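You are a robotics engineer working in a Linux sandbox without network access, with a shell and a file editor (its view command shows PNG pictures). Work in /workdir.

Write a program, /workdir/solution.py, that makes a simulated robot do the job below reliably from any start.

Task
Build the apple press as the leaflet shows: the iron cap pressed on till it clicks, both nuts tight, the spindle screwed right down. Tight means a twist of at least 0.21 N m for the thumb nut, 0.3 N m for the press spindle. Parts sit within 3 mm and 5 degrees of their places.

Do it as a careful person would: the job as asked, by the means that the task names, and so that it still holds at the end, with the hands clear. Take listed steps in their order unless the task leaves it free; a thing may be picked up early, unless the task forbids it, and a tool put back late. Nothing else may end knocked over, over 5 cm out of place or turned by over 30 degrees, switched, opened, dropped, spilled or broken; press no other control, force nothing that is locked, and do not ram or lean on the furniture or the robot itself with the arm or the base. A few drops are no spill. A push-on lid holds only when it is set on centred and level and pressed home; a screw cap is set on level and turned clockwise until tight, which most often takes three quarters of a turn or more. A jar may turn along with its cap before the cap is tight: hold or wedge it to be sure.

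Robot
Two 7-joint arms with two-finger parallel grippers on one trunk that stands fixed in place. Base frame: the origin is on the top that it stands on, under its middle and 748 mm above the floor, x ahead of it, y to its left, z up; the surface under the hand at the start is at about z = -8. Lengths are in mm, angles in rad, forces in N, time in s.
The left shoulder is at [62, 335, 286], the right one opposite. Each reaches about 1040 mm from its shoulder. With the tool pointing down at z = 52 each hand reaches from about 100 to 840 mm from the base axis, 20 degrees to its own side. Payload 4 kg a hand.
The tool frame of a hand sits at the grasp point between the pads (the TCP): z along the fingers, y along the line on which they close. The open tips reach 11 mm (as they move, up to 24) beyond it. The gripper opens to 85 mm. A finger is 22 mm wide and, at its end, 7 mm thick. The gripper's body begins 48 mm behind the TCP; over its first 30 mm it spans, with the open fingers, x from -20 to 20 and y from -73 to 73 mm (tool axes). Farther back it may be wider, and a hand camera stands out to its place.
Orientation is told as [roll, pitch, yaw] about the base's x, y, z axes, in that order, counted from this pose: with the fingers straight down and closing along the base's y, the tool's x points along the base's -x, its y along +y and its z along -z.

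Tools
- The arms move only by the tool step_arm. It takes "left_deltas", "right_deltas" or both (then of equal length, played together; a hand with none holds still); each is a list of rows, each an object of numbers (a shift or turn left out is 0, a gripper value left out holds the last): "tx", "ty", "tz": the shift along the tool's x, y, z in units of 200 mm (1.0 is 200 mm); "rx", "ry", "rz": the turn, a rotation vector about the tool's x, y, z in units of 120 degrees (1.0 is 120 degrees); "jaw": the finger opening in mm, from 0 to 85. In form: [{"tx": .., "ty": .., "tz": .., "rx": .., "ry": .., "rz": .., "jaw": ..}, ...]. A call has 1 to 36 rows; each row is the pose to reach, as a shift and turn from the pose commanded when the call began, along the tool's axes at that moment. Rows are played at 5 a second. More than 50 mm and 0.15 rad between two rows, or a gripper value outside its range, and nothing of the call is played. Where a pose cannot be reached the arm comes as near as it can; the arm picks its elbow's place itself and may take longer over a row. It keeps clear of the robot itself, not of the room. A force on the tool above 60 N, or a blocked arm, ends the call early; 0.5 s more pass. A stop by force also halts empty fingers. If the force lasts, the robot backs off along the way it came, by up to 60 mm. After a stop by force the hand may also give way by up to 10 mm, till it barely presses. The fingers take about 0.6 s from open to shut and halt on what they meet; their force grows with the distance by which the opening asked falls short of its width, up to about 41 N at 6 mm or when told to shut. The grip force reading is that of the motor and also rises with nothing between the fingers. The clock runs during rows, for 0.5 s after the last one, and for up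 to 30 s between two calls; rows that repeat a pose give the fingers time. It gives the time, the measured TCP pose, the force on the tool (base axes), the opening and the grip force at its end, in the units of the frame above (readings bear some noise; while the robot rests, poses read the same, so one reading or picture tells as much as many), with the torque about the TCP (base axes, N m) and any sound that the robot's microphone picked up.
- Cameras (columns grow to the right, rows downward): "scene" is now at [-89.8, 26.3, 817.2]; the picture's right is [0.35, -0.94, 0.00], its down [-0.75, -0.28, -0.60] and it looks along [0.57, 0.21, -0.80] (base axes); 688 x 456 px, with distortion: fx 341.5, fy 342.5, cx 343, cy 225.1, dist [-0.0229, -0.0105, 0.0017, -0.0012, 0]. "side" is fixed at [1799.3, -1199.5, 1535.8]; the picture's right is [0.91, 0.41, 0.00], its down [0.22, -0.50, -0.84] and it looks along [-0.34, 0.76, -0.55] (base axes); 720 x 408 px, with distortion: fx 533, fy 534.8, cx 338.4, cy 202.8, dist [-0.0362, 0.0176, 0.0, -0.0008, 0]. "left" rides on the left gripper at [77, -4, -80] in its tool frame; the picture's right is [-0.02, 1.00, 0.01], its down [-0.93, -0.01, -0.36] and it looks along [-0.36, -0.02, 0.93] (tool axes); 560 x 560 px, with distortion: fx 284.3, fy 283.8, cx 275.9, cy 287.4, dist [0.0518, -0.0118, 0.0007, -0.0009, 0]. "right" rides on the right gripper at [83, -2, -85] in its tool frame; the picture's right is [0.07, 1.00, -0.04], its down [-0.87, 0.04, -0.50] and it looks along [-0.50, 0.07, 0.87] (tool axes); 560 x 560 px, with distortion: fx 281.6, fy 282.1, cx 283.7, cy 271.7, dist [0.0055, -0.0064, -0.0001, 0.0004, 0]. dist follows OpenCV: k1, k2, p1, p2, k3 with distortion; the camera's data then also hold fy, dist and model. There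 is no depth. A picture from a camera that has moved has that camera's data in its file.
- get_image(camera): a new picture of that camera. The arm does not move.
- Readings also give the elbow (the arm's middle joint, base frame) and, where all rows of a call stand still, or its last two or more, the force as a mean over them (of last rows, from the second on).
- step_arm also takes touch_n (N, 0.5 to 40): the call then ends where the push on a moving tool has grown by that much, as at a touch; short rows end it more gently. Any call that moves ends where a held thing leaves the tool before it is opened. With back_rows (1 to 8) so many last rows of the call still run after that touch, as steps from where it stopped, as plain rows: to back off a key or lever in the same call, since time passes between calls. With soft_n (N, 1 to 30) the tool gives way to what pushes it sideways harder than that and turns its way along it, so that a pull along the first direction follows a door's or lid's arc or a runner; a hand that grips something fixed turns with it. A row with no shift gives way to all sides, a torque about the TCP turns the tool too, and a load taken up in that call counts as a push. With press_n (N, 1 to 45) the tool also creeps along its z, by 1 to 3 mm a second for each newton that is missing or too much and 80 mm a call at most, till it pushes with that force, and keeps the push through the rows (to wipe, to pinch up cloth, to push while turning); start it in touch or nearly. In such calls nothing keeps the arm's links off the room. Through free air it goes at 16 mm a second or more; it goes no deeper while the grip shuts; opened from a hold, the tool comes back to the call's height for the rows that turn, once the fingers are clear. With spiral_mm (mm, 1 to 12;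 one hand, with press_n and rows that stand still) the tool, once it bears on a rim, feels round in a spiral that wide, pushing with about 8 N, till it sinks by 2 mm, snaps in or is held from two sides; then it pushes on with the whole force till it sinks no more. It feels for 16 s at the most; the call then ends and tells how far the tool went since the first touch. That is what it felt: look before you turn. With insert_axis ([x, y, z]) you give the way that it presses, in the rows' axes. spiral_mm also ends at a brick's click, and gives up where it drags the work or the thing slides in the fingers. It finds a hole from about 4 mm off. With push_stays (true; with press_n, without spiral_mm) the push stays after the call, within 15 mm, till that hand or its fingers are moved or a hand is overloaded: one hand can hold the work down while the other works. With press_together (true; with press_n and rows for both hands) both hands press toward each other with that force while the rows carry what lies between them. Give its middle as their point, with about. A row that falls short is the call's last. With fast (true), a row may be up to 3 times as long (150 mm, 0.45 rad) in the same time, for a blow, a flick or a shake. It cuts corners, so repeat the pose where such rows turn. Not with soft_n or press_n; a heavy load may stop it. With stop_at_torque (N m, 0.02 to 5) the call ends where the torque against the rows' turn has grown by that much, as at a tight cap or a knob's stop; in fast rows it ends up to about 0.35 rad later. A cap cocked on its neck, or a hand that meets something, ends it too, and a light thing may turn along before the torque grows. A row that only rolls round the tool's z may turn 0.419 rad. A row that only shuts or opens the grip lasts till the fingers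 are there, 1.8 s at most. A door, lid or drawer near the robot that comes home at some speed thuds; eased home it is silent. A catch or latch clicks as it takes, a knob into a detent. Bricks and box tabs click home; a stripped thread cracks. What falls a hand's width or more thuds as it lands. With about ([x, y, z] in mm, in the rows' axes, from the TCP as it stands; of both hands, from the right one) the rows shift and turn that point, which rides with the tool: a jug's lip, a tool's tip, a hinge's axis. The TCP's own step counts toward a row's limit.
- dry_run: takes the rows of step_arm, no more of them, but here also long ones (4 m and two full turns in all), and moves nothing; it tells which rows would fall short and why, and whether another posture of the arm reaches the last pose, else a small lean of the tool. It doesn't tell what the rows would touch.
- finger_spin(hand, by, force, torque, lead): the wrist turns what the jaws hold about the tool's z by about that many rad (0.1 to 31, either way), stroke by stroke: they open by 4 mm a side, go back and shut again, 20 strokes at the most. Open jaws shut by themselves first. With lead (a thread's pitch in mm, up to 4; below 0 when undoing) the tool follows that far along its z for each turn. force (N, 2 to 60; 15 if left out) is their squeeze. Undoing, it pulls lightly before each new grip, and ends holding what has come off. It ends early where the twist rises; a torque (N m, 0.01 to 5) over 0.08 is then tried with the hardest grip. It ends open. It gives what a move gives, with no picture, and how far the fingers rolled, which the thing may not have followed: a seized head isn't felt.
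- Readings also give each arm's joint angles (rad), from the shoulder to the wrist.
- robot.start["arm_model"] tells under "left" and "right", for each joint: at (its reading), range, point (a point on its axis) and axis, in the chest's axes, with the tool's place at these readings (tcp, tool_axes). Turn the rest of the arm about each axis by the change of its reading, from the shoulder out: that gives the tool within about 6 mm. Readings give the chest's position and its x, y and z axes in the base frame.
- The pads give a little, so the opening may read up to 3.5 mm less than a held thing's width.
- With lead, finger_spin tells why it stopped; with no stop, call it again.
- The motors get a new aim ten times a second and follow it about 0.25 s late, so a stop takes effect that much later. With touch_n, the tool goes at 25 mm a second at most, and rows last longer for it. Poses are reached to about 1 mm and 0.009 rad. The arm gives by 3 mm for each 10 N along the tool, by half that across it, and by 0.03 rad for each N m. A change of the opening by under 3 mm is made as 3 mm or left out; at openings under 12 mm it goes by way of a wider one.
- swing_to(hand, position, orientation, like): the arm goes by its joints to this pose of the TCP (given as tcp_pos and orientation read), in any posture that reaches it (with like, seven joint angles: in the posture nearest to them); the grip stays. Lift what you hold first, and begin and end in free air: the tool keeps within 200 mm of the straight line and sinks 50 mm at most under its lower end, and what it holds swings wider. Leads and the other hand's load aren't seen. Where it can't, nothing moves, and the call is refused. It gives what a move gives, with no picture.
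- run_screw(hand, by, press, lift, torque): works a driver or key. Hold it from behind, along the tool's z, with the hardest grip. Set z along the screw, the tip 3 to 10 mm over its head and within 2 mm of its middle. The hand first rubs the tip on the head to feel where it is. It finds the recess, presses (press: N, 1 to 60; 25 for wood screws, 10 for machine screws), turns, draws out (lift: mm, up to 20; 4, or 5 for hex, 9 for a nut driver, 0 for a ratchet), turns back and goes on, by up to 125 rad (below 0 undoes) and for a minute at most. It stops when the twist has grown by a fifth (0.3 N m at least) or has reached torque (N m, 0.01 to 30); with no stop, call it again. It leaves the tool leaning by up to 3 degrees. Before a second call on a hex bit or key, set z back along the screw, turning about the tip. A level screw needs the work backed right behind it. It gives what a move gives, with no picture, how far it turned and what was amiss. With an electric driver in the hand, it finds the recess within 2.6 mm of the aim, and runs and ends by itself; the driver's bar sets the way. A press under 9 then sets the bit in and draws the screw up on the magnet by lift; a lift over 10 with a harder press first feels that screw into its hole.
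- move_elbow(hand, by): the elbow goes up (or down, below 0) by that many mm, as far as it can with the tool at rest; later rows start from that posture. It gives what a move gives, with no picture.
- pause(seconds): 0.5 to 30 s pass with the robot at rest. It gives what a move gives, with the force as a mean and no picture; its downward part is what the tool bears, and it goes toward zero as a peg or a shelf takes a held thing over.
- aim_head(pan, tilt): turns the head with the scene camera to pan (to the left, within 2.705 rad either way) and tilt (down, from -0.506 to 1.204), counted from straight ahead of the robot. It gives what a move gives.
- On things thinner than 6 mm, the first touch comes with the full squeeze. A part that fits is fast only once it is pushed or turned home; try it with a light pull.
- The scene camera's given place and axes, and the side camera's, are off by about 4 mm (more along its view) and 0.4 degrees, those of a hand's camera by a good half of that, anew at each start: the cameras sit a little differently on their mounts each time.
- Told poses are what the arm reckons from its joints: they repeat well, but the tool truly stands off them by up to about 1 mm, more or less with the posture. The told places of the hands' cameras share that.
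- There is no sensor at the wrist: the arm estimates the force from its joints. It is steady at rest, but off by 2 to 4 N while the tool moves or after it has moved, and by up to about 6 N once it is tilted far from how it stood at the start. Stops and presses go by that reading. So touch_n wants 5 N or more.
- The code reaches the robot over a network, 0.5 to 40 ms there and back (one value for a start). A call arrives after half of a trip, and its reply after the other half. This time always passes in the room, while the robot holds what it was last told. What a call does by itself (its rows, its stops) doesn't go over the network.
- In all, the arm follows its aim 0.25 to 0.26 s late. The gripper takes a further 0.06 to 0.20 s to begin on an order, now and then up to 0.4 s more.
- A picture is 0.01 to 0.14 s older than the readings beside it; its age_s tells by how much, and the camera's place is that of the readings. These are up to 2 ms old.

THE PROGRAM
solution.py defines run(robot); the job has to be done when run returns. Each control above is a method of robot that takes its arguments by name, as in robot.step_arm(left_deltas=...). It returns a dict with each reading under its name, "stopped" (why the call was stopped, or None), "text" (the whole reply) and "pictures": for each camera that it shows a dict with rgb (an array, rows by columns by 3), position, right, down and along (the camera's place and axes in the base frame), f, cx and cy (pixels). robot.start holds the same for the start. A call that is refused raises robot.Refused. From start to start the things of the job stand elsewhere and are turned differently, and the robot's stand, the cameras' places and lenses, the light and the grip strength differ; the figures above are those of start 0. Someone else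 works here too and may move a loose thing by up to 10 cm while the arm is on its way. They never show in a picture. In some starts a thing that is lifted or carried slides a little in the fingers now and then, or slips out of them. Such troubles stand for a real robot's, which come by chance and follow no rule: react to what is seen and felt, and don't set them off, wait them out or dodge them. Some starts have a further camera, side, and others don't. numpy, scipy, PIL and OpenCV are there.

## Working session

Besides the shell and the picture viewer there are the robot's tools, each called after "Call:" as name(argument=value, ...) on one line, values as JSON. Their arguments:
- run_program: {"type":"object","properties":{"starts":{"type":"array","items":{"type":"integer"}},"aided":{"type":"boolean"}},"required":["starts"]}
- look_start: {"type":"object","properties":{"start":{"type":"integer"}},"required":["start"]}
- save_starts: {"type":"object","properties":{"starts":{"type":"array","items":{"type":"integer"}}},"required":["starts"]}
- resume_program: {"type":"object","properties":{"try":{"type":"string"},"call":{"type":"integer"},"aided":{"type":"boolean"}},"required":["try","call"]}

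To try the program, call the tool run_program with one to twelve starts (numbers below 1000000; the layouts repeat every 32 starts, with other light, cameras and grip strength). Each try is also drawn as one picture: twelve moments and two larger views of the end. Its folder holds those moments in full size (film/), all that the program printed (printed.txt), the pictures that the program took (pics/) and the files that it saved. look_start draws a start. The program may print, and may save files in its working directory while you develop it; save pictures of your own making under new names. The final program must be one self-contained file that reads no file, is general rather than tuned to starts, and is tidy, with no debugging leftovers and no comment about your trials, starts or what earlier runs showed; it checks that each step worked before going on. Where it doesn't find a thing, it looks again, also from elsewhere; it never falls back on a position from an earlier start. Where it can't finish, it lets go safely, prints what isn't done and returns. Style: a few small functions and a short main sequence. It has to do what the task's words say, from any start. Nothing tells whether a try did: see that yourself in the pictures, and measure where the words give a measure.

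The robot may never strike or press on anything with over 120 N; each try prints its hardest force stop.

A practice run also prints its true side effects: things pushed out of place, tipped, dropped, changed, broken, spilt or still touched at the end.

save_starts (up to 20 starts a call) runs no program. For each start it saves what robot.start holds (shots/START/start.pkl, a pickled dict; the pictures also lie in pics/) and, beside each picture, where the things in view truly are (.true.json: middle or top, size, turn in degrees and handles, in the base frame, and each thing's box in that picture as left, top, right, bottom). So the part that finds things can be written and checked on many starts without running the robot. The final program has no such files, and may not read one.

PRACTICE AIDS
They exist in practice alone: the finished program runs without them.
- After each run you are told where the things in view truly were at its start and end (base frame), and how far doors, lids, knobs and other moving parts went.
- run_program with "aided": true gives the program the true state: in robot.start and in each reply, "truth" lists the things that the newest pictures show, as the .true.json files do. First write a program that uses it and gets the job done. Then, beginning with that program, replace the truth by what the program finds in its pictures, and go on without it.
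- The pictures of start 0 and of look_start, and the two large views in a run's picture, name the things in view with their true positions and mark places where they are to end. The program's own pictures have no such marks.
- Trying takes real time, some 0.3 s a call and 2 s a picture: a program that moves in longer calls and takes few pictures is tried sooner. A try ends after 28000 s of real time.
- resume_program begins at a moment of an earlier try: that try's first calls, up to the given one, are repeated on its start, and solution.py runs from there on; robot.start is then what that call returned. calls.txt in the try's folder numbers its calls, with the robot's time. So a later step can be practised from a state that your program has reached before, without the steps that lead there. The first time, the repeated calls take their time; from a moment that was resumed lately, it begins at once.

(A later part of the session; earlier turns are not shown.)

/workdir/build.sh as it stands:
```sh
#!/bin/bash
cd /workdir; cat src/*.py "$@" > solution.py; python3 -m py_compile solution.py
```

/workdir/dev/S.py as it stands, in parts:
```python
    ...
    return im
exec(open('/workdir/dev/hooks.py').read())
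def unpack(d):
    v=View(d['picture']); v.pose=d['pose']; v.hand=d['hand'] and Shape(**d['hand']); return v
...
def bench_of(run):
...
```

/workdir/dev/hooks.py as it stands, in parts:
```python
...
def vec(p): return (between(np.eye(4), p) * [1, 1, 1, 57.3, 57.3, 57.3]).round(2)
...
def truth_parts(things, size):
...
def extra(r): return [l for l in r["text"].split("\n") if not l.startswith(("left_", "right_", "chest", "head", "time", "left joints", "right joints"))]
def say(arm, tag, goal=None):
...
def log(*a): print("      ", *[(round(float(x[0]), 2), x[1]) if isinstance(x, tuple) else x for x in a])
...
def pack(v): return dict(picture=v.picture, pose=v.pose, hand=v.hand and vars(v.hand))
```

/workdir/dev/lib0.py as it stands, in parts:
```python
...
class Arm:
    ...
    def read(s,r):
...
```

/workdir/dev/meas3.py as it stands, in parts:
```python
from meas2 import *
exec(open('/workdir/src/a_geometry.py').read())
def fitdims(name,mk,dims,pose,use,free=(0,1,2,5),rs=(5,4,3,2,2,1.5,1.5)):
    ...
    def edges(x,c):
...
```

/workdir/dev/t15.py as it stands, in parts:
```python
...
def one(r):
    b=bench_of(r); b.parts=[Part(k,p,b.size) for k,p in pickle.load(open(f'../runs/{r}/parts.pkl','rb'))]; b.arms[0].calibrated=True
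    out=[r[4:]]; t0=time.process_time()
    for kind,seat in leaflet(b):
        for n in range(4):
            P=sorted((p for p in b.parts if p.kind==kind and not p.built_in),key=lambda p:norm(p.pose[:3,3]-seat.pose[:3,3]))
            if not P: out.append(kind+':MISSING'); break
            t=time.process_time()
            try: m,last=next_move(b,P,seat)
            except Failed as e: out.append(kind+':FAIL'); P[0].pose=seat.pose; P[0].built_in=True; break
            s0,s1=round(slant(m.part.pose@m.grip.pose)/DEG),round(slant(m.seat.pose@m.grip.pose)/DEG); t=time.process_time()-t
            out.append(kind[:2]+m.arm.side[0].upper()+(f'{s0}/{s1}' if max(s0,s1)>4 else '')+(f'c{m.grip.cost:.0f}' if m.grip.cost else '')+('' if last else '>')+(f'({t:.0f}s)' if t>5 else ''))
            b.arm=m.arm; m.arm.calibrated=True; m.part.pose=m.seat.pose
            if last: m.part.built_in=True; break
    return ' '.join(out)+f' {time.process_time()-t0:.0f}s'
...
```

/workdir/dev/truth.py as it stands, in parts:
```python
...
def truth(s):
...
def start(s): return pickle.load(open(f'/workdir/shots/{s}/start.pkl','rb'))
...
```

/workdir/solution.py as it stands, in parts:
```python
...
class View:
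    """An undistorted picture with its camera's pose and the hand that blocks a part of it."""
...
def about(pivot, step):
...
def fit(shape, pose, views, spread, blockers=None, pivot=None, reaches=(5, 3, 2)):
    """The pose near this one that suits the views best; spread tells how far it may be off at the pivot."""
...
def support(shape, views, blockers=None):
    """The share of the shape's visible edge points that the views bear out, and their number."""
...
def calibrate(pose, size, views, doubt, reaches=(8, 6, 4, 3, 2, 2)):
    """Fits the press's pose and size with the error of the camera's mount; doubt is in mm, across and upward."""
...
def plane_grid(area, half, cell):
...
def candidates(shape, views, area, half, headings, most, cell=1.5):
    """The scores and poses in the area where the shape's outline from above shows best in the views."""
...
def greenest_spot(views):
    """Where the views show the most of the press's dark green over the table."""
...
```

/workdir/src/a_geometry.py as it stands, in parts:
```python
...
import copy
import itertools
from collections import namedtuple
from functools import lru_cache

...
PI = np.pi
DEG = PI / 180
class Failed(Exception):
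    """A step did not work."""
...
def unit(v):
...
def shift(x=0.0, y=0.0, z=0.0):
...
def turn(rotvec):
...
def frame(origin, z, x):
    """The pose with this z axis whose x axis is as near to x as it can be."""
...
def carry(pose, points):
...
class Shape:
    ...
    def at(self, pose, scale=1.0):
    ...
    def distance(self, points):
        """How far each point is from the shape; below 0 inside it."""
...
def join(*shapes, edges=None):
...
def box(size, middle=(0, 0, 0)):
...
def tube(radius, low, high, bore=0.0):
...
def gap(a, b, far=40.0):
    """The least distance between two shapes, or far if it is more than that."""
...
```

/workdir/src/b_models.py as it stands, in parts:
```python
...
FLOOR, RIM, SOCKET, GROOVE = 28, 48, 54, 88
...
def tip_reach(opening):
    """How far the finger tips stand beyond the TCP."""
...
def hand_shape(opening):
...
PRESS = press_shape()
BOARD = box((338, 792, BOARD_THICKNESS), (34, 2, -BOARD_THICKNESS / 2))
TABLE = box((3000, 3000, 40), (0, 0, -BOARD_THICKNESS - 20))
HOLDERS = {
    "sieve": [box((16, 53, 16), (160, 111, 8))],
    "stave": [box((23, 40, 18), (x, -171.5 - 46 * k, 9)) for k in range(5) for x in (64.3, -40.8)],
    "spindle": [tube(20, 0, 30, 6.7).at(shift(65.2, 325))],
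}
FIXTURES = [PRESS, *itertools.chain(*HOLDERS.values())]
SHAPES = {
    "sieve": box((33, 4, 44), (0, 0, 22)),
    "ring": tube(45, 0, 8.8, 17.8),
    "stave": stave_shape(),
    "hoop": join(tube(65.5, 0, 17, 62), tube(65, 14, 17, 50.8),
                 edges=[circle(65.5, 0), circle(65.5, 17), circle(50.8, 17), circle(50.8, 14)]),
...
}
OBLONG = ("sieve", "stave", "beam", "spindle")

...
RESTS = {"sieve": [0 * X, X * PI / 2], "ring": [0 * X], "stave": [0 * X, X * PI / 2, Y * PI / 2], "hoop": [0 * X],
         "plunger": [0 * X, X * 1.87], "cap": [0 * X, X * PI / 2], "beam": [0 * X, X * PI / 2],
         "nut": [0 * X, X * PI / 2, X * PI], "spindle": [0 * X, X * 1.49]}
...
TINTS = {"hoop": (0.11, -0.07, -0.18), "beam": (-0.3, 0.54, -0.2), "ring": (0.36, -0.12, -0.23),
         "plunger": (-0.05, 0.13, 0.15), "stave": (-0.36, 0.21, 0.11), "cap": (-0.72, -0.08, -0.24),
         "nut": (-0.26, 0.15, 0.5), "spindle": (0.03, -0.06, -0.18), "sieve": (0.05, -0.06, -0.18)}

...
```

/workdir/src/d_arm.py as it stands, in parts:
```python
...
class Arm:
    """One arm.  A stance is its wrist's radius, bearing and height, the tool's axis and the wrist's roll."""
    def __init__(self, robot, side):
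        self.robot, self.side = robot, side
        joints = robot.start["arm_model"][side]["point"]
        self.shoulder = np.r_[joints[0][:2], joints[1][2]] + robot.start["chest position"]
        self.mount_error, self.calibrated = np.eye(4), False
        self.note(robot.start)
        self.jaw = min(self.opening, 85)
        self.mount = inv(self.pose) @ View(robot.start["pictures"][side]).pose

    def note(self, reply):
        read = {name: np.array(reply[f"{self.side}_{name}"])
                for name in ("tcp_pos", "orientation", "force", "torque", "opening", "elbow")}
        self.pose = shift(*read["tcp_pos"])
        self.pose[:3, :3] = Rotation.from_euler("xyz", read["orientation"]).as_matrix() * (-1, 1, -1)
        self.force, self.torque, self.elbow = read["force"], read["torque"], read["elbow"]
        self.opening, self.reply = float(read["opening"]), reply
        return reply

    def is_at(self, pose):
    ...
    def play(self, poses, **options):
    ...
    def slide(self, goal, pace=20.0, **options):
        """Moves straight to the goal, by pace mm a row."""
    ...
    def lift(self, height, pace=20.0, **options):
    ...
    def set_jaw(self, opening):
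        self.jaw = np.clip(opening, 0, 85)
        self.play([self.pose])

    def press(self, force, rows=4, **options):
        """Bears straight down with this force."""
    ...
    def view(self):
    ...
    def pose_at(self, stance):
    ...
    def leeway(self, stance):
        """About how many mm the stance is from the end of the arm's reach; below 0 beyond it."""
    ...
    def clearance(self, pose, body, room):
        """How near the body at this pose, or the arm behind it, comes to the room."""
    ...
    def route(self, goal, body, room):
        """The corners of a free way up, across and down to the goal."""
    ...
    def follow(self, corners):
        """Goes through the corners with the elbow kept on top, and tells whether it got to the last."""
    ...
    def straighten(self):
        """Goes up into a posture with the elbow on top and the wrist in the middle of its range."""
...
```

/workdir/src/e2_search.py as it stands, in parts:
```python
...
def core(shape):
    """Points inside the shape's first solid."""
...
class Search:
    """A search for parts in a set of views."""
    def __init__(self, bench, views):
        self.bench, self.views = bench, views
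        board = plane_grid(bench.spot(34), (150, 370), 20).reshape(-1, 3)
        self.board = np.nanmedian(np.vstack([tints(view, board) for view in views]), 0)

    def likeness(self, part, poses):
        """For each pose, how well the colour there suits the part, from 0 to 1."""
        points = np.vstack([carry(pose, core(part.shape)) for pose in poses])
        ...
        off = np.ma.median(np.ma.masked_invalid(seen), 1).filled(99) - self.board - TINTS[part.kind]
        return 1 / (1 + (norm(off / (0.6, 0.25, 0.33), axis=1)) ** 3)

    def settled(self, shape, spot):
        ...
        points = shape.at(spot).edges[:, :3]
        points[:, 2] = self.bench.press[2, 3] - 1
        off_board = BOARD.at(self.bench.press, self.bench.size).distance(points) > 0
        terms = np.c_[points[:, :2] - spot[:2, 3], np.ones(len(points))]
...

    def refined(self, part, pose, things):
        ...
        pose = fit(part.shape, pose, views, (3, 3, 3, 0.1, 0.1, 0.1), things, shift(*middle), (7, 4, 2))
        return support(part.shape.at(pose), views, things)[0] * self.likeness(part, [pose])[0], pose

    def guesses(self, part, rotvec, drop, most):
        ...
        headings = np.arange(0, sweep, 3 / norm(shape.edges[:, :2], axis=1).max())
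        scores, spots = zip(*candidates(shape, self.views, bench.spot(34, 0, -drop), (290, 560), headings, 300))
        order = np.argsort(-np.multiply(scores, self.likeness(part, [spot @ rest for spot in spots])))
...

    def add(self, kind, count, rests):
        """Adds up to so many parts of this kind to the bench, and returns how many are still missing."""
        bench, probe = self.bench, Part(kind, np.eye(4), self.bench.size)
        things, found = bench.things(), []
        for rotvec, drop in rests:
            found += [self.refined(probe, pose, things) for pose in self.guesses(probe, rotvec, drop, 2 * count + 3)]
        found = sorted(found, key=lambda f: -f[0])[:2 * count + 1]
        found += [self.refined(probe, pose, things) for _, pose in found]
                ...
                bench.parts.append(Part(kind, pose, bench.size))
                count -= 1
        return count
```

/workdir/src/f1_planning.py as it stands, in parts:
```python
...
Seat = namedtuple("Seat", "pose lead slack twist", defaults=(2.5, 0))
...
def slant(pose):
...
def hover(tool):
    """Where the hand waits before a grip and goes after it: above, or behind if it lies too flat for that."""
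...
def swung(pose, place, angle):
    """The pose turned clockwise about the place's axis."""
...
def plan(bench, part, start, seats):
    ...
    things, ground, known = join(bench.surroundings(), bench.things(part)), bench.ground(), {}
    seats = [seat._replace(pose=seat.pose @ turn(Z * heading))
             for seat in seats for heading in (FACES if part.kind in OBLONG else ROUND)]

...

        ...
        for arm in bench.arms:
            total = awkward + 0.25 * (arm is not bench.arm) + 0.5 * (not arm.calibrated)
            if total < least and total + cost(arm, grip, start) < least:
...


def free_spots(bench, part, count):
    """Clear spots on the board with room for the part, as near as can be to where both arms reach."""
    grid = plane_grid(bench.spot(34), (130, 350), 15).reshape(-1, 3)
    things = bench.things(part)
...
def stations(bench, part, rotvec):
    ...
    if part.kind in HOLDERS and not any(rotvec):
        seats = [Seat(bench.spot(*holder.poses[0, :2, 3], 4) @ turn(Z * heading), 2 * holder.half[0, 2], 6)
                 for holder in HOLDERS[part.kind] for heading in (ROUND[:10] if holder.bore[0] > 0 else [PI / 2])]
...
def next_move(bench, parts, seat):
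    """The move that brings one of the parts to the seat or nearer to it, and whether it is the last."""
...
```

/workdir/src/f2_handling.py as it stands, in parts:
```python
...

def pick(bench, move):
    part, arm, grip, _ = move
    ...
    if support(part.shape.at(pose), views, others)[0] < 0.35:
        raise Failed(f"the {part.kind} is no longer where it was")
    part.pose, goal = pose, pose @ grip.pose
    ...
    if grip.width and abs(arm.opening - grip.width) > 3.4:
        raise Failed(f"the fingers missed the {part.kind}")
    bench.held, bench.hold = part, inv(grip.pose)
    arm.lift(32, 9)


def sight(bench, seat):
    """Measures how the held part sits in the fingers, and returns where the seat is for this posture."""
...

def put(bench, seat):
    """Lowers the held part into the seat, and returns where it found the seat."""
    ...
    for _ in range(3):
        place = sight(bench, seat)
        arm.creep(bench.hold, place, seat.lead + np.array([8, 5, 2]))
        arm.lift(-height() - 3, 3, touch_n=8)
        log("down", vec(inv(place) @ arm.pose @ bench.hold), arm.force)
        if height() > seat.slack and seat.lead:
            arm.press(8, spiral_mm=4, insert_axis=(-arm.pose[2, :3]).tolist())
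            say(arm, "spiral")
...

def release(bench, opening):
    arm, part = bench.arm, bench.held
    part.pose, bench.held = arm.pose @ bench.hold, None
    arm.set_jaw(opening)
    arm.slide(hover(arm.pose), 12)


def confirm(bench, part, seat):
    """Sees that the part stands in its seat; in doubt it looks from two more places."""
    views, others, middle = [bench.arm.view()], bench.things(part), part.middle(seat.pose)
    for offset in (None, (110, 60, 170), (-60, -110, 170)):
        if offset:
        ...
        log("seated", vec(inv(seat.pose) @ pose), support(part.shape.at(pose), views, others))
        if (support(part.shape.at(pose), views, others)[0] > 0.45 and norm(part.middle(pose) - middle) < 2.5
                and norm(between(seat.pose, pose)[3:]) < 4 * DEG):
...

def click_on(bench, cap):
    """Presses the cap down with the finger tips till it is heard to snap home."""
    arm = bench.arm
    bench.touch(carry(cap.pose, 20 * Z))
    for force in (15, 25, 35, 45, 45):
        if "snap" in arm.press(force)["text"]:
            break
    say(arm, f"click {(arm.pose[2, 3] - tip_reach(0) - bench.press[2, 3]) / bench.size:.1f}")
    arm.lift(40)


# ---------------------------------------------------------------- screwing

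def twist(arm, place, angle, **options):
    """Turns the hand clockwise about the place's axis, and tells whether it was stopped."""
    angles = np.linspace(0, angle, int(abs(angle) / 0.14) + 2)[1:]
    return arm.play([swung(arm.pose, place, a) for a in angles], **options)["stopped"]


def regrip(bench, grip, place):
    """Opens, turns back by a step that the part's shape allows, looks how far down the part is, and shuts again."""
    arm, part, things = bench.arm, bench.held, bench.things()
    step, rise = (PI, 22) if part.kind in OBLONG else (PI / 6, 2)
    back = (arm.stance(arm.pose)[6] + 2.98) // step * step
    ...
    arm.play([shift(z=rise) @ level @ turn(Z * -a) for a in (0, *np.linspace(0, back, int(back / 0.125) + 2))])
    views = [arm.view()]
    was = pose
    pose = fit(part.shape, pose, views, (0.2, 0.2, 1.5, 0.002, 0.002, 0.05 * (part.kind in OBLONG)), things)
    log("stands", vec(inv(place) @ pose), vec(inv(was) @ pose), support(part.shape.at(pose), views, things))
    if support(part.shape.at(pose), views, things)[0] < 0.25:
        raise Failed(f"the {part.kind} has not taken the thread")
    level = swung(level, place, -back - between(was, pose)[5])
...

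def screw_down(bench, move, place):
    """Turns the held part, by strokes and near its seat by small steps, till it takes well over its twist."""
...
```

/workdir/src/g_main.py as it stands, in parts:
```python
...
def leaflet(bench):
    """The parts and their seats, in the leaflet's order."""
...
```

```bash
cd /workdir && python3 - <<'E'
p='/workdir/src/b_models.py'; s=open(p).read()
s=s.replace("box((16, 53, 16), (160, 111, 8))","box((16, 46, 16), (160, 115, 8))").replace("shift(65.2, 325)","shift(65, 325)").replace("(64.3, -40.8)","(65, -40)")
s=s.replace('"nut": (-0.26, 0.15, 0.5)','"nut": (-0.26, 0.15, 0.62)')
open(p,'w').write(s)

p='/workdir/src/d_arm.py'; s=open(p).read()
s=s.replace("self.mount_error, self.calibrated = np.eye(4), False","self.mount_error, self.heard_click = np.eye(4), False")
s=s.replace('''        self.opening, self.reply = float(read["opening"]), reply
''','''        self.opening, self.reply = float(read["opening"]), reply
        self.heard_click |= bool(re.search("heard.*(snap|click)", reply["text"]))
''')
s=s.replace('''        self.play([self.pose])
''','''        self.play([self.pose])
''')
open(p,'w').write(s)
p='/workdir/src/a_geometry.py'; s=open(p).read()
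s=s.replace("import itertools\n","import itertools\nimport re\n")
open(p,'w').write(s)

p='/workdir/src/f1_planning.py'; s=open(p).read()
s=s.replace(" + 0.5 * (not arm.calibrated)","")
s=s.replace("plane_grid(bench.spot(34), (130, 350), 15)","plane_grid(bench.on_board(34), (130, 350), 15)")
s=s.replace("Seat(bench.spot(*holder.poses[0, :2, 3], 4)","Seat(bench.on_board(*holder.poses[0, :2, 3], 3)")
open(p,'w').write(s)
E
cat > src/e1_bench.py <<'E'
# ---------------------------------------------------------------- the bench

class Part:
    def __init__(self, kind, pose, size):
        self.kind, self.pose, self.shape = kind, pose, SHAPES[kind].at(np.eye(4), size)
        self.centre = self.shape.edges[:, :3].mean(0)
        self.built_in = False

    def middle(self, pose=None):
        return carry(self.pose if pose is None else pose, self.centre)


class Bench:
    """What is known of the press and its parts, and the arms that work among them, one at a time."""

    def __init__(self, robot):
        self.robot = robot
        self.arms = [Arm(robot, side) for side in ("left", "right")]
        self.arm = self.arms[0]
        self.press, self.board, self.size = None, None, 1.0
        self.parts, self.refuted = [], []
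        self.held, self.hold, self.grip = None, None, None

    def spot(self, x=0.0, y=0.0, z=0.0):
        """The pose of a place given in the press's frame at size 1."""
        return self.press @ shift(*np.multiply((x, y, z), self.size))

    def on_board(self, x=0.0, y=0.0, z=0.0):
        return self.board @ shift(*np.multiply((x, y, z), self.size))

    def assembly(self):
        """The press as far as it is built."""
        return join(PRESS.at(self.press, self.size), *(p.shape.at(p.pose) for p in self.parts if p.built_in))

    def move_press(self, pose):
        """Notes that the press, which stands loose, is now at this place on the board."""
        change = frame(np.r_[pose[:2, 3], self.press[2, 3]], Z, pose[:3, 0]) @ inv(self.press)
        self.press = change @ self.press
        for part in self.parts:
            if part.built_in:
                part.pose = change @ part.pose

    def things(self, without=None):
        return join(PRESS.at(self.press, self.size), FIXTURES.at(self.board, self.size),
                    *(p.shape.at(p.pose) for p in self.parts if p not in (without, self.held)))

    def has_room(self, part, pose, margin):
        """Whether the part at this pose keeps this far from the press and from the other parts."""
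        others = join(PRESS.at(self.press, self.size), *(p.shape.at(p.pose) for p in self.parts if p is not part))
        shape = part.shape.at(pose)
        return gap(shape, others, abs(margin) + 1) > margin and np.median(others.distance(core(shape))) > 1

    def ground(self):
        return join(BOARD, TABLE).at(self.board, self.size)

    def surroundings(self):
        """The arms' feet, and the space behind the board, where the leaflet leans."""
        feet = [tube(55, 0, 270).at(shift(*arm.shoulder[:2])) for arm in self.arms]
        slope = box((100, 1000, 290), (-50, -380, 145)).at(shift(-180) @ turn(Y * -25 * DEG))
        return join(*feet, join(slope, box((150, 1000, 262), (-375, -380, 131))).at(self.board))

    def room(self):
        if self.press is None:
            return box((3000, 3000, 420))
        return join(self.surroundings(), self.ground(), self.things())

    def body(self, arm):
        hand = hand_shape(max(arm.opening, arm.jaw))
        return join(hand, self.held.shape.at(self.hold)) if self.held and arm is self.arm else hand

    def travel(self, goal, arm=None):
        arm = arm or self.arm
        for prepare in (arm.raise_elbow, arm.raise_elbow, arm.straighten):
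            prepare()
            if arm.follow(arm.route(goal, self.body(arm), self.room())):
                return
            say(arm, "travel off", goal)
        raise Failed("the arm did not get there")

    def park(self, arm):
        self.travel(arm.pose_at(np.r_[370, np.sign(arm.shoulder[1]) * 1.15, 650, -Z, arm.stance(arm.pose)[6]]), arm)

    def use(self, arm):
        if arm is not self.arm:
            self.park(self.arm)
            self.arm = arm

    def viewpoint(self, arm, target, eye):
        """A free pose in reach from which the arm's camera sees the target, and how far it is from the eye."""
        body, room, roll = self.body(arm), self.room(), arm.stance(arm.pose)[6]
        easy = arm.shoulder + unit((eye - arm.shoulder) * (1, 1, 0)) * 420 + 120 * Z
        for share in np.arange(0, 1.01, 0.1):
            place, options = eye + (easy - eye) * share, []
            for spin, nod in itertools.product(np.arange(0, 2 * PI, PI / 8), (0, -0.3)):
                pose = frame(place, target - place, Y) @ turn(Z * spin) @ turn(X * nod) @ inv(arm.mount)
                stance = arm.stance(pose)
                if arm.leeway(stance) > 0:
                    options.append((np.arccos(-pose[2, 2]) + 0.1 * abs(stance[6] - roll) - nod, pose))
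            for _, pose in sorted(options, key=lambda option: option[0]):
                if arm.clearance(pose, body, room) > 20:
                    return pose, norm(place - eye)
        return None, np.inf

    def look(self, target, eye, any_arm=False):
        options = [(*self.viewpoint(arm, target, eye), arm) for arm in (self.arms if any_arm else [self.arm])]
        pose, _, arm = min(options, key=lambda option: option[1] + 120 * (option[2] is not self.arm))
        if pose is None:
            raise Failed("no place to look from")
        self.use(arm)
        arm.jaw = 85
        self.travel(pose)
        return arm.view()

    def circle_press(self):
        sights = [((20, 110, 30), (-90, 90, 300)), ((20, -110, 30), (-90, -90, 320)), ((30, 0, 30), (20, -60, 380)),
                  ((40, -100, 30), (150, -90, 300)), ((40, 100, 30), (150, 90, 260))]
        return [self.look(self.spot(*target)[:3, 3], self.spot(*eye)[:3, 3]) for target, eye in sights]

    def look_round(self, aside=(0, 0, 0)):
        sights = [((-30, 300), (-80, 260, 330)), ((40, 380), (60, 420, 300)), ((100, 240), (140, 240, 300))]
        return [self.look(self.on_board(x, side * y)[:3, 3], self.on_board(u, side * v, w)[:3, 3] + aside, any_arm=True)
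                for side in (-1, 1) for (x, y), (u, v, w) in sights[::-side]]

    def touch(self, point, force=6):
        """Sets the shut fingers down on a point between the posts, and returns the height at which they bear."""
        arm, tips = self.arm, shift(z=tip_reach(0))
        goal = max((frame(point, -Z, side * self.press[:3, 0]) @ inv(tips) for side in (1, -1)),
                   key=lambda pose: arm.leeway(arm.stance(pose)))
        arm.jaw = 0
        self.travel(shift(z=15) @ goal)
        arm.slide(shift(z=-12) @ goal, 3, touch_n=6)
        arm.press(force, 6)
        return (arm.pose @ tips)[2, 3]


E
cat > src/e3_survey.py <<'E'
# ---------------------------------------------------------------- taking stock

def spot_press(bench):
    """Finds the press roughly, by its colour and then from above by its shape."""
    views = [View(bench.robot.start["pictures"][name]) for name in ("scene", "left", "right")]
    for eye in ((400, 300, 520), (450, 0, 520), None):
        spot, found = greenest_spot(views), []
        views = [bench.look(spot, spot + offset) for offset in ((60, 60, 340), (-60, 60, 340))]
        for height in (-3, 6, 15):
            for _, pose in candidates(PRESS.at(np.eye(4), 0.97), views, shift(*spot[:2], height), (200, 200),
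                                      np.arange(0, 2 * PI, 3 * DEG), 1):
                trial = [copy.copy(view) for view in views]
                pose, size, _ = calibrate(pose, 0.97, trial, (20, 10), (6, 4, 3, 2))
                found.append((support(PRESS.at(pose, size), trial)[0], pose, size))
        score, pose, size = max(found, key=lambda f: f[0])
        log("press spotted", round(score, 2))
        if score > 0.45:
            return pose, size, views
        if eye:
            views = [bench.look(np.multiply(eye, (1.3, 1, 0)), np.array(eye, float))]
    raise Failed("the press's base is not to be seen")


def find_press(bench):
    """Measures the press, its height by touch, and on it how the two hand cameras sit.  Returns the views."""
    left, right = bench.arms
    right.straighten()
    bench.park(right)
    left.straighten()
    bench.press, bench.size, views = spot_press(bench)
    bench.board = bench.press
    views += bench.circle_press()
    bench.press, bench.size, first = calibrate(bench.press, bench.size, views, (20, 10))
    floor = bench.spot(z=FLOOR)[:3, 3]
    felt = shift(z=bench.touch(floor) - floor[2]) @ bench.press
    left.lift(30)
    log("seen z", round(bench.press[2, 3], 1))
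    bench.press, bench.size, second = calibrate(felt, bench.size, views, (20, 0.01))
    bench.board, left.mount_error = bench.press, first @ second
    bench.use(right)
    more = bench.circle_press()
    right.mount_error = calibrate(bench.press, bench.size, more, (0.2, 0.1))[2]
    log("press", vec(bench.press), round(bench.size, 3), vec(left.mount_error), vec(right.mount_error), support(bench.assembly(), views), support(bench.assembly(), more))
    return views + more


def follow_press(bench, views):
    """Finds the press again if it has been moved."""
    shape = bench.assembly().at(inv(bench.press))
    poses = [bench.press]
    if support(bench.assembly(), views)[0] < 0.45:
        poses += [pose for _, pose in candidates(shape, views, bench.press, (260, 260), np.arange(-90, 90, 2) * DEG, 3)]
    poses = [fit(shape, pose, views, (3, 3, 0, 0, 0, 0.03), reaches=(7, 4, 2)) for pose in poses]
    bench.move_press(max(poses, key=lambda pose: support(shape.at(pose), views)[0]))


def take_stock(bench, views):
    """Brings the list of the loose parts into line with the views."""
    search = Search(bench, views)
    for part in [p for p in bench.parts if not p.built_in]:
        score, part.pose = search.refined(part, part.pose, bench.things(part))
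        if score < 0.42:
            log("gone", part.kind, round(score, 2), part.middle())
            bench.parts.remove(part)
    for fallen, kind in itertools.product((False, True), TINTS):
        missing = COUNTS.get(kind, 1) - sum(part.kind == kind for part in bench.parts)
        if missing:
            search.add(kind, missing, RESTS[kind] if fallen or kind == "spindle" else RESTS[kind][:1])
    dump(bench, views)


def look_again(bench, attempt):
    """Surveys the board anew, each time from somewhat different places."""
    views = bench.circle_press() + bench.look_round(carry(turn(Z * 2.4 * attempt), (50, 0, 30)))
    follow_press(bench, views)
    take_stock(bench, views)


E
python3 - <<'E'
p='/workdir/src/b_models.py'; s=open(p).read()
s=s.replace("FIXTURES = [PRESS, *itertools.chain(*HOLDERS.values())]","FIXTURES = join(*itertools.chain(*HOLDERS.values()))")
s=s.replace('OBLONG = (','COUNTS = {"stave": 10, "nut": 2}\nOBLONG = (')
open(p,'w').write(s)

p='/workdir/src/e2_search.py'; s=open(p).read()
s=s.replace("plane_grid(bench.spot(34), (150, 370), 20)","plane_grid(bench.on_board(34), (150, 370), 20)")
s=s.replace("        return 1 / (1 + (norm(off / (0.6, 0.25, 0.33), axis=1)) ** 3)","        slack = np.abs(TINTS[part.kind]) * (0, 0.3, 0.4) + (0.6, 0.22, 0.28)\n        return 1 / (1 + norm(off / slack, axis=1) ** 3)")
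s=s.replace("BOARD.at(self.bench.press,","BOARD.at(self.bench.board,")
s=s.replace('''        return support(part.shape.at(pose), views, things)[0] * self.likeness(part, [pose])[0], pose
''','''        doubts = sum(kind == part.kind and norm(place - part.middle(pose)) < 5 for kind, place in self.bench.refuted)
        return support(part.shape.at(pose), views, things)[0] * self.likeness(part, [pose])[0] * 0.7 ** doubts, pose
''')
s=s.replace("bench.spot(34, 0, -drop)","bench.on_board(34, 0, -drop)")
s=s.replace('''        """Adds up to so many parts of this kind to the bench, and returns how many are still missing."""''','''        """Adds up to so many parts of this kind, resting in one of these ways, to the bench."""''')
s=s.replace("        for rotvec, drop in rests:\n","        for rotvec, drop in itertools.product(rests, (0, 10)):\n")
s=s.replace("found = sorted(found, key=lambda f: -f[0])[:2 * count + 1]","found = sorted(found, key=lambda f: -f[0])[:3 * count + 1]")
s=s.replace('''                count -= 1
        return count
''','''                count -= 1
                if kind != "stave" or score < 0.5 or not count: log("found", kind, round(score, 2), vec(pose).round())
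''')
open(p,'w').write(s)

p='/workdir/src/f2_handling.py'; s=open(p).read()
s=s.replace('''        raise Failed(f"the {part.kind} is no longer where it was")''','''        bench.refuted.append((part.kind, part.middle()))
        raise Failed(f"the {part.kind} is no longer where it was")''')
s=s.replace('''    bench.held, bench.hold = part, inv(grip.pose)
    arm.lift(32, 9)
''','''    bench.held, bench.hold, bench.grip = part, inv(grip.pose), grip
    if arm.lift(32, 5, touch_n=18)["stopped"]:
        say(arm, "lift")
        raise Failed(f"the {part.kind} did not come up")
''')
s=s.replace('''        raise Failed(f"the fingers missed the {part.kind}")''','''        arm.set_jaw(max(grip.free, arm.opening + 8))
        raise Failed(f"the fingers missed the {part.kind}")''')
i=s.index('def sight('); j=s.index('def put(')
s=s[:i]+'''def sight_hold(bench, views):
    """Measures how the held part sits in the fingers, in which it may have slid."""
    arm, part, things = bench.arm, bench.held, bench.things()
    pads, found = arm.pose @ shift(z=14), []
    for slid in itertools.product((0, 3, -3), [0], (0, 3, 6, -3), [0], (0, 0.06, -0.06), [0]):
        pose = about(pads, np.array(slid)) @ arm.pose @ bench.hold
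        pose = fit(part.shape, pose, views, (1, 0.3, 1, 0.003, 0.02, 0.005), things, pads, (4, 2))
        found.append((support(part.shape.at(pose), views, things)[0] - 0.03 * any(slid), pose))
    score, pose = max(found, key=lambda f: f[0])
    log("hold", vec(inv(pads) @ pose @ inv(bench.hold) @ shift(z=14)), round(score, 2), round(found[0][0], 2))
    if score < 0.35:
        raise Failed(f"the {part.kind} does not show in the fingers")
    bench.hold = inv(arm.pose) @ pose


def sight_seat(bench, seat, views):
    """Where the seat is for the arm in this posture, by the press or the holders that the views show."""
    pose = seat.pose
    blockers = join(bench.held.shape.at(bench.arm.pose @ bench.hold), bench.things())
    in_press = norm((pose - bench.press)[:2, 3]) < 100
    host = bench.assembly() if in_press else FIXTURES.at(bench.board, bench.size)
    place = fit(host.at(inv(pose)), pose, views, (0.7, 0.7, 0.4, 0, 0, 0.003), blockers, reaches=(4, 2))
    score, count = support(host.at(place @ inv(pose)), views, blockers)
    log("host", vec(inv(pose) @ place), (score, count))
    if in_press and score < 0.3 and count > 50:
        raise Failed("the press is no longer where it was")
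    return place


'''+s[j:]
s=s.replace('''        place = sight(bench, seat)
''','''        views = [arm.view()]
        sight_hold(bench, views)
        place = sight_seat(bench, seat, views)
''')
s=s.replace('''        if height() > seat.slack and seat.lead:
''','''        if arm.opening < 1 or "blocked" in (arm.reply["stopped"] or ""):
            raise Failed(f"the {bench.held.kind} was lost or the arm was blocked")
        if height() > seat.slack and seat.lead:
''')
s=s.replace("def release(bench, opening):","def release(bench):").replace("    arm.set_jaw(opening)\n    arm.slide(hover","    arm.set_jaw(bench.grip.free)\n    arm.slide(hover")
s=s.replace("def confirm(bench, part, seat):","def confirm(bench, part, place):")
i=s.index('def confirm('); j=s.index('def click_on(')
s=s[:i]+s[i:j].replace("seat.pose","place").replace("> 0.45 and","> 0.42 and")+s[j:]
i=s.index('def click_on('); j=s.index('# ---------------------------------------------------------------- screwing')
s=s[:i]+'''def click_on(bench, cap):
    """Presses the cap down with the finger tips, harder and harder, till it is heard to click home."""
    arm = bench.arm
    bench.touch(carry(cap.pose, 18 * Z))
    for force in (15, 25, 35, 45):
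        arm.press(force)
        if arm.heard_click:
            break
    else:
        arm.lift(-2.5, 1)
    say(arm, f"click {(arm.pose[2, 3] - tip_reach(0) - bench.press[2, 3]) / bench.size:.1f}")
    arm.lift(20, 5)
    arm.jaw = 60
    arm.lift(20)
    if not arm.heard_click:
        raise Failed("the cap did not click")


'''+s[j:]
s=s.replace("def regrip(bench, grip, place):","def regrip(bench, place):").replace("arm, part, things = bench.arm, bench.held, bench.things()\n    step, rise","arm, part, grip, things = bench.arm, bench.held, bench.grip, bench.things()\n    step, rise")
s=s.replace('''        raise Failed(f"the {part.kind} has not taken the thread")''','''        bench.held = None
        raise Failed(f"the {part.kind} has not taken the thread")''')
i=s.index('def screw_down(')
s=s[:i]+'''def screw_down(bench, place, tight):
    """Turns the held part, by strokes and near its seat by small steps, till it takes well over the tight twist."""
    arm, pitch = bench.arm, PITCHES[bench.held.kind]
    torques, firm = [], 0
    for _ in range(24):
        while (left := 2.85 - arm.stance(arm.pose)[6]) > 0.02:
            torques.append(arm.torque[2])
            load = torques[-1] - np.median(torques)
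            firm = firm + 1 + (load > tight + 0.3) if load > tight + 0.12 else 0
            if firm >= 2:
                return
            free = ((arm.pose @ bench.hold)[2, 3] - place[2, 3] - 1.2) / pitch * 2 * PI - 1
            if free > 0.5 and load < 0.25:
                twist(arm, place, min(left, free, 3.2), press_n=4, stop_at_torque=0.4)
                say(arm, f"stroke {arm.stance(arm.pose)[6]:.2f} {(arm.pose @ bench.hold)[2, 3] - place[2, 3]:.1f}")
            else:
                step = min(left, 0.12 if load < 0.2 else 0.03)
                arm.play([shift(z=-step * pitch / (2 * PI)) @ swung(arm.pose, place, step)])
                print(f"{arm.torque[2]:.2f}", *extra(arm.reply), end=" ")
        regrip(bench, place)
    raise Failed(f"the {bench.held.kind} does not get tight")


'''
open(p,'w').write(s)
p='/workdir/src/b_models.py'; s=open(p).read()
s=s.replace('COUNTS = {','PITCHES = {"nut": 1.25, "spindle": 5}\nCOUNTS = {')
open(p,'w').write(s)

p='/workdir/src/g_main.py'; s=open(p).read()
s+='''def fit_part(bench, kind, seat):
    """Takes a loose part of this kind to its seat, putting it down on the way if it needs another grip."""
    for _ in range(5):
        parts = [part for part in bench.parts if part.kind == kind and not part.built_in]
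        if not parts:
            raise Failed(f"no loose {kind} is to be seen")
        parts.sort(key=lambda part: norm(part.middle() - bench.press[:3, 3]))
        move, last = next_move(bench, parts, seat)
        print("==", kind, move.arm.side, round(slant(move.part.pose @ move.grip.pose) / DEG), round(slant(move.grip.pose) / DEG), round(move.grip.cost), last)
        pick(bench, move)
        bench.arm.heard_click = False
        place = put(bench, move.seat)
        if move.seat.twist:
            screw_down(bench, place, move.seat.twist)
        release(bench)
        if last:
            if kind == "cap":
                click_on(bench, move.part)
            confirm(bench, move.part, place)
            bench.move_press(place @ inv(move.seat.pose) @ bench.press)
            move.part.built_in = True
            return
        study(bench, move.part)
    raise Failed(f"the {kind} cannot be brought to its place")


def let_go(bench):
    """Puts back what the hand still holds, and draws the hand away."""
    arm = bench.arm
    if bench.held and arm.opening > 1:
        try:
            put(bench, Seat(bench.held.pose, 30, 8))
        except Failed:
            arm.lift(min(bench.press[2, 3] + 30 - arm.pose[2, 3], 0), 5, touch_n=8)
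        release(bench)
    else:
        bench.held = None
        arm.slide(hover(arm.pose), 12)


def do_step(bench, number):
    """Does one step of the leaflet.  After a mishap it frees the hand, looks again and tries anew."""
    for attempt in itertools.count(1):
        try:
            if attempt > 1:
                look_again(bench, attempt)
            return fit_part(bench, *leaflet(bench)[number])
        except (Failed, bench.robot.Refused) as mishap:
            print("!! MISHAP", number, attempt, repr(mishap), bench.arm.reply["time_s"], extra(bench.arm.reply))
            let_go(bench)
            if attempt == 3:
                raise


def run(robot):
    bench, done = Bench(robot), 0
    try:
        take_stock(bench, find_press(bench))
        for done in range(len(leaflet(bench))):
            do_step(bench, done)
        print("The press is built.")
    except (Failed, robot.Refused) as mishap:
        rest = dict.fromkeys(kind for kind, _ in leaflet(bench)[done:]) if bench.press is not None else SHAPES
        print(f"Not done: {', '.join(rest)} ({mishap}).")
    bench.park(bench.arm)
'''
open(p,'w').write(s)
E
cat >> dev/hooks.py <<'E'
_dumps = []
def dump(b, views):
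    _dumps.append(1)
    if len(_dumps) < 4 and "FakeRobot" not in globals():
        pickle.dump(dict(press=b.press, board=b.board, size=b.size, views=[pack(v) for v in views], errors=[a.mount_error for a in b.arms], parts=[(p.kind, p.pose, p.built_in) for p in b.parts]), open("survey.pkl" if len(_dumps) == 1 else f"survey{len(_dumps)}.pkl", "wb"))
_note = Arm.note
_events = []
def _n(self, reply):
    r = _note(self, reply)
    for l in extra(r):
        if any(w in l for w in ("heard", "leant", "blocked", "left the", "leaves", "slid", "60 N")) and reply is not self.robot.start:
            print("  **", r["time_s"], l); _events.append((r["time_s"], l[:50]))
    return r
Arm.note = _n
if "run" in globals():
    _run, _print, _mis = run, print, []
    def print(*a, **k):
        if a and a[0] == "!! MISHAP": _mis.append(a[1:5])
        _print(*a, **k)
    def run(robot):
        t = time.time()
        try: _run(robot)
        finally: _print(" " * 2500); _print("SUMMARY", _mis, _events, "cpu", round(time.process_time()), "real", round(time.time() - t))
E
./build.sh dev/hooks.py; python3 -m pyflakes solution.py 2>/dev/null | head
```

```text
(no output)
```

```bash
cd /workdir && python3 - <<'E'
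p='/workdir/src/f2_handling.py'; s=open(p).read()
s=s.replace('''        bench.held = None
        raise Failed(f"the {part.kind} has not taken''','''        raise Failed(f"the {part.kind} has not taken''')
s=s.replace('''def pick(''','''ASIDES = (110, 60, 170), (-60, -110, 170)


def pick(''')
s=s.replace("(None, (110, 60, 170), (-60, -110, 170))","(None, *ASIDES)")
s=s.replace('''def confirm(''','''def study(bench, part):
    """Looks from several sides at how a part has come to rest."""
    middle = part.middle()
    views = [bench.arm.view(), *(bench.look(middle, middle + offset) for offset in ASIDES)]
    part.pose = fit(part.shape, part.pose, views, (3, 3, 3, 0.1, 0.1, 0.1), bench.things(part), shift(*middle), (7, 4, 2))
    log("studied", vec(part.pose), support(part.shape.at(part.pose), views, bench.things(part)))


def confirm(''')
open(p,'w').write(s)
p='/workdir/src/g_main.py'; s=open(p).read()
s=s.replace('''        if move.seat.twist:
            screw_down(bench, place, move.seat.twist)
        release(bench)
''','''        try:
            if move.seat.twist:
                screw_down(bench, place, move.seat.twist)
        finally:
            release(bench)
''')
s=s.replace("take_stock(bench, find_press(bench))","take_stock(bench, find_press(bench) + bench.look_round())")
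open(p,'w').write(s)
p='/workdir/dev/S.py'; s=open(p).read()
s=s.replace("b.n=n\n","b.n=n\n    b.board=d.get('board',b.press); b.saved=d.get('parts')\n")
s=s.replace("exec(open('/workdir/dev/hooks.py').read())","del run\nexec(open('/workdir/dev/hooks.py').read())")
open(p,'w').write(s)
E
cat > dev/t20.py <<'E'
from S import *
from multiprocessing import Pool
import io,contextlib
cv2.setNumThreads(1)
def one(r):
    b=bench_of(r); f=io.StringIO(); t=time.process_time()
    with contextlib.redirect_stdout(f): take_stock(b,b.views)
    pickle.dump([(p.kind,p.pose) for p in b.parts],open(f'../runs/{r}/parts.pkl','wb'))
    T=truth_parts(truth(b.n%32),b.size)
    err=[(q.kind,round(e,1)) for q in T for e in [min([norm((q.middle()-p.middle())[:2]) for p in b.parts if p.kind==q.kind] or [999])] if e>3]
    return r[4:]+f' n={len(b.parts)} '+' '.join(l.split()[1][:3]+l.split()[2][1:] for l in f.getvalue().splitlines())+f' {err} {time.process_time()-t:.0f}s'
for r in Pool(2).imap(one,sys.argv[1:]): print(r.replace('np.float64',''),flush=True)
E
cd dev; python3 t20.py 011_start14 010_start13 011_start6 010_start0; python3 t15.py 011_start14 010_start13 011_start6 010_start0; cd ..; ./build.sh dev/hooks.py
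```

```text
start14 n=19 hoo.75 bea.64 rin.8 plu.52 sta.45 cap.72 nut.52 nut.52 spi.43 sie.57 [('plunger', (5.3))] 68s
start13 n=19 hoo.73 bea.61 rin.78 plu.58 sta.5 sta.49 sta.49 cap.69 nut.62 nut.57 spi.36 sie.53 [('plunger', (4.9))] 71s
start6 n=19 hoo.74 bea.57 rin.68 plu.52 sta.46 cap.65 nut.64 nut.57 spi.44 sie.54 [] 71s
start0 n=19 hoo.75 bea.46 rin.8 plu.58 sta.59 cap.79 nut.7 nut.67 spi.41 sie.59 [] 74s
start14 siL riLc1 stL stL stL stL stL stL stL stL stL stL hoL plL11/0 caLc1 beL nuL nuL spL9/5c2> spL10/75c3> spL 8s
start13 siL riLc1 stL stL stL stL stL stL stL stL stL stL hoL plL10/0 caL26/30c1 beLc1 nuL nuL spindle:FAIL 11s
start6 siL riLc1 stL stL stL stL stL stR stR stR stR stR hoR10/0 plL caL beR nuL nuL spL8/5c8>(21s) spL10/75c3> spL 25s
start0 siL riL stL stL stL stL stL stL stL stL stL stL hoL plL caL beL nuL nuL spL13/75c2> spL 3s
```

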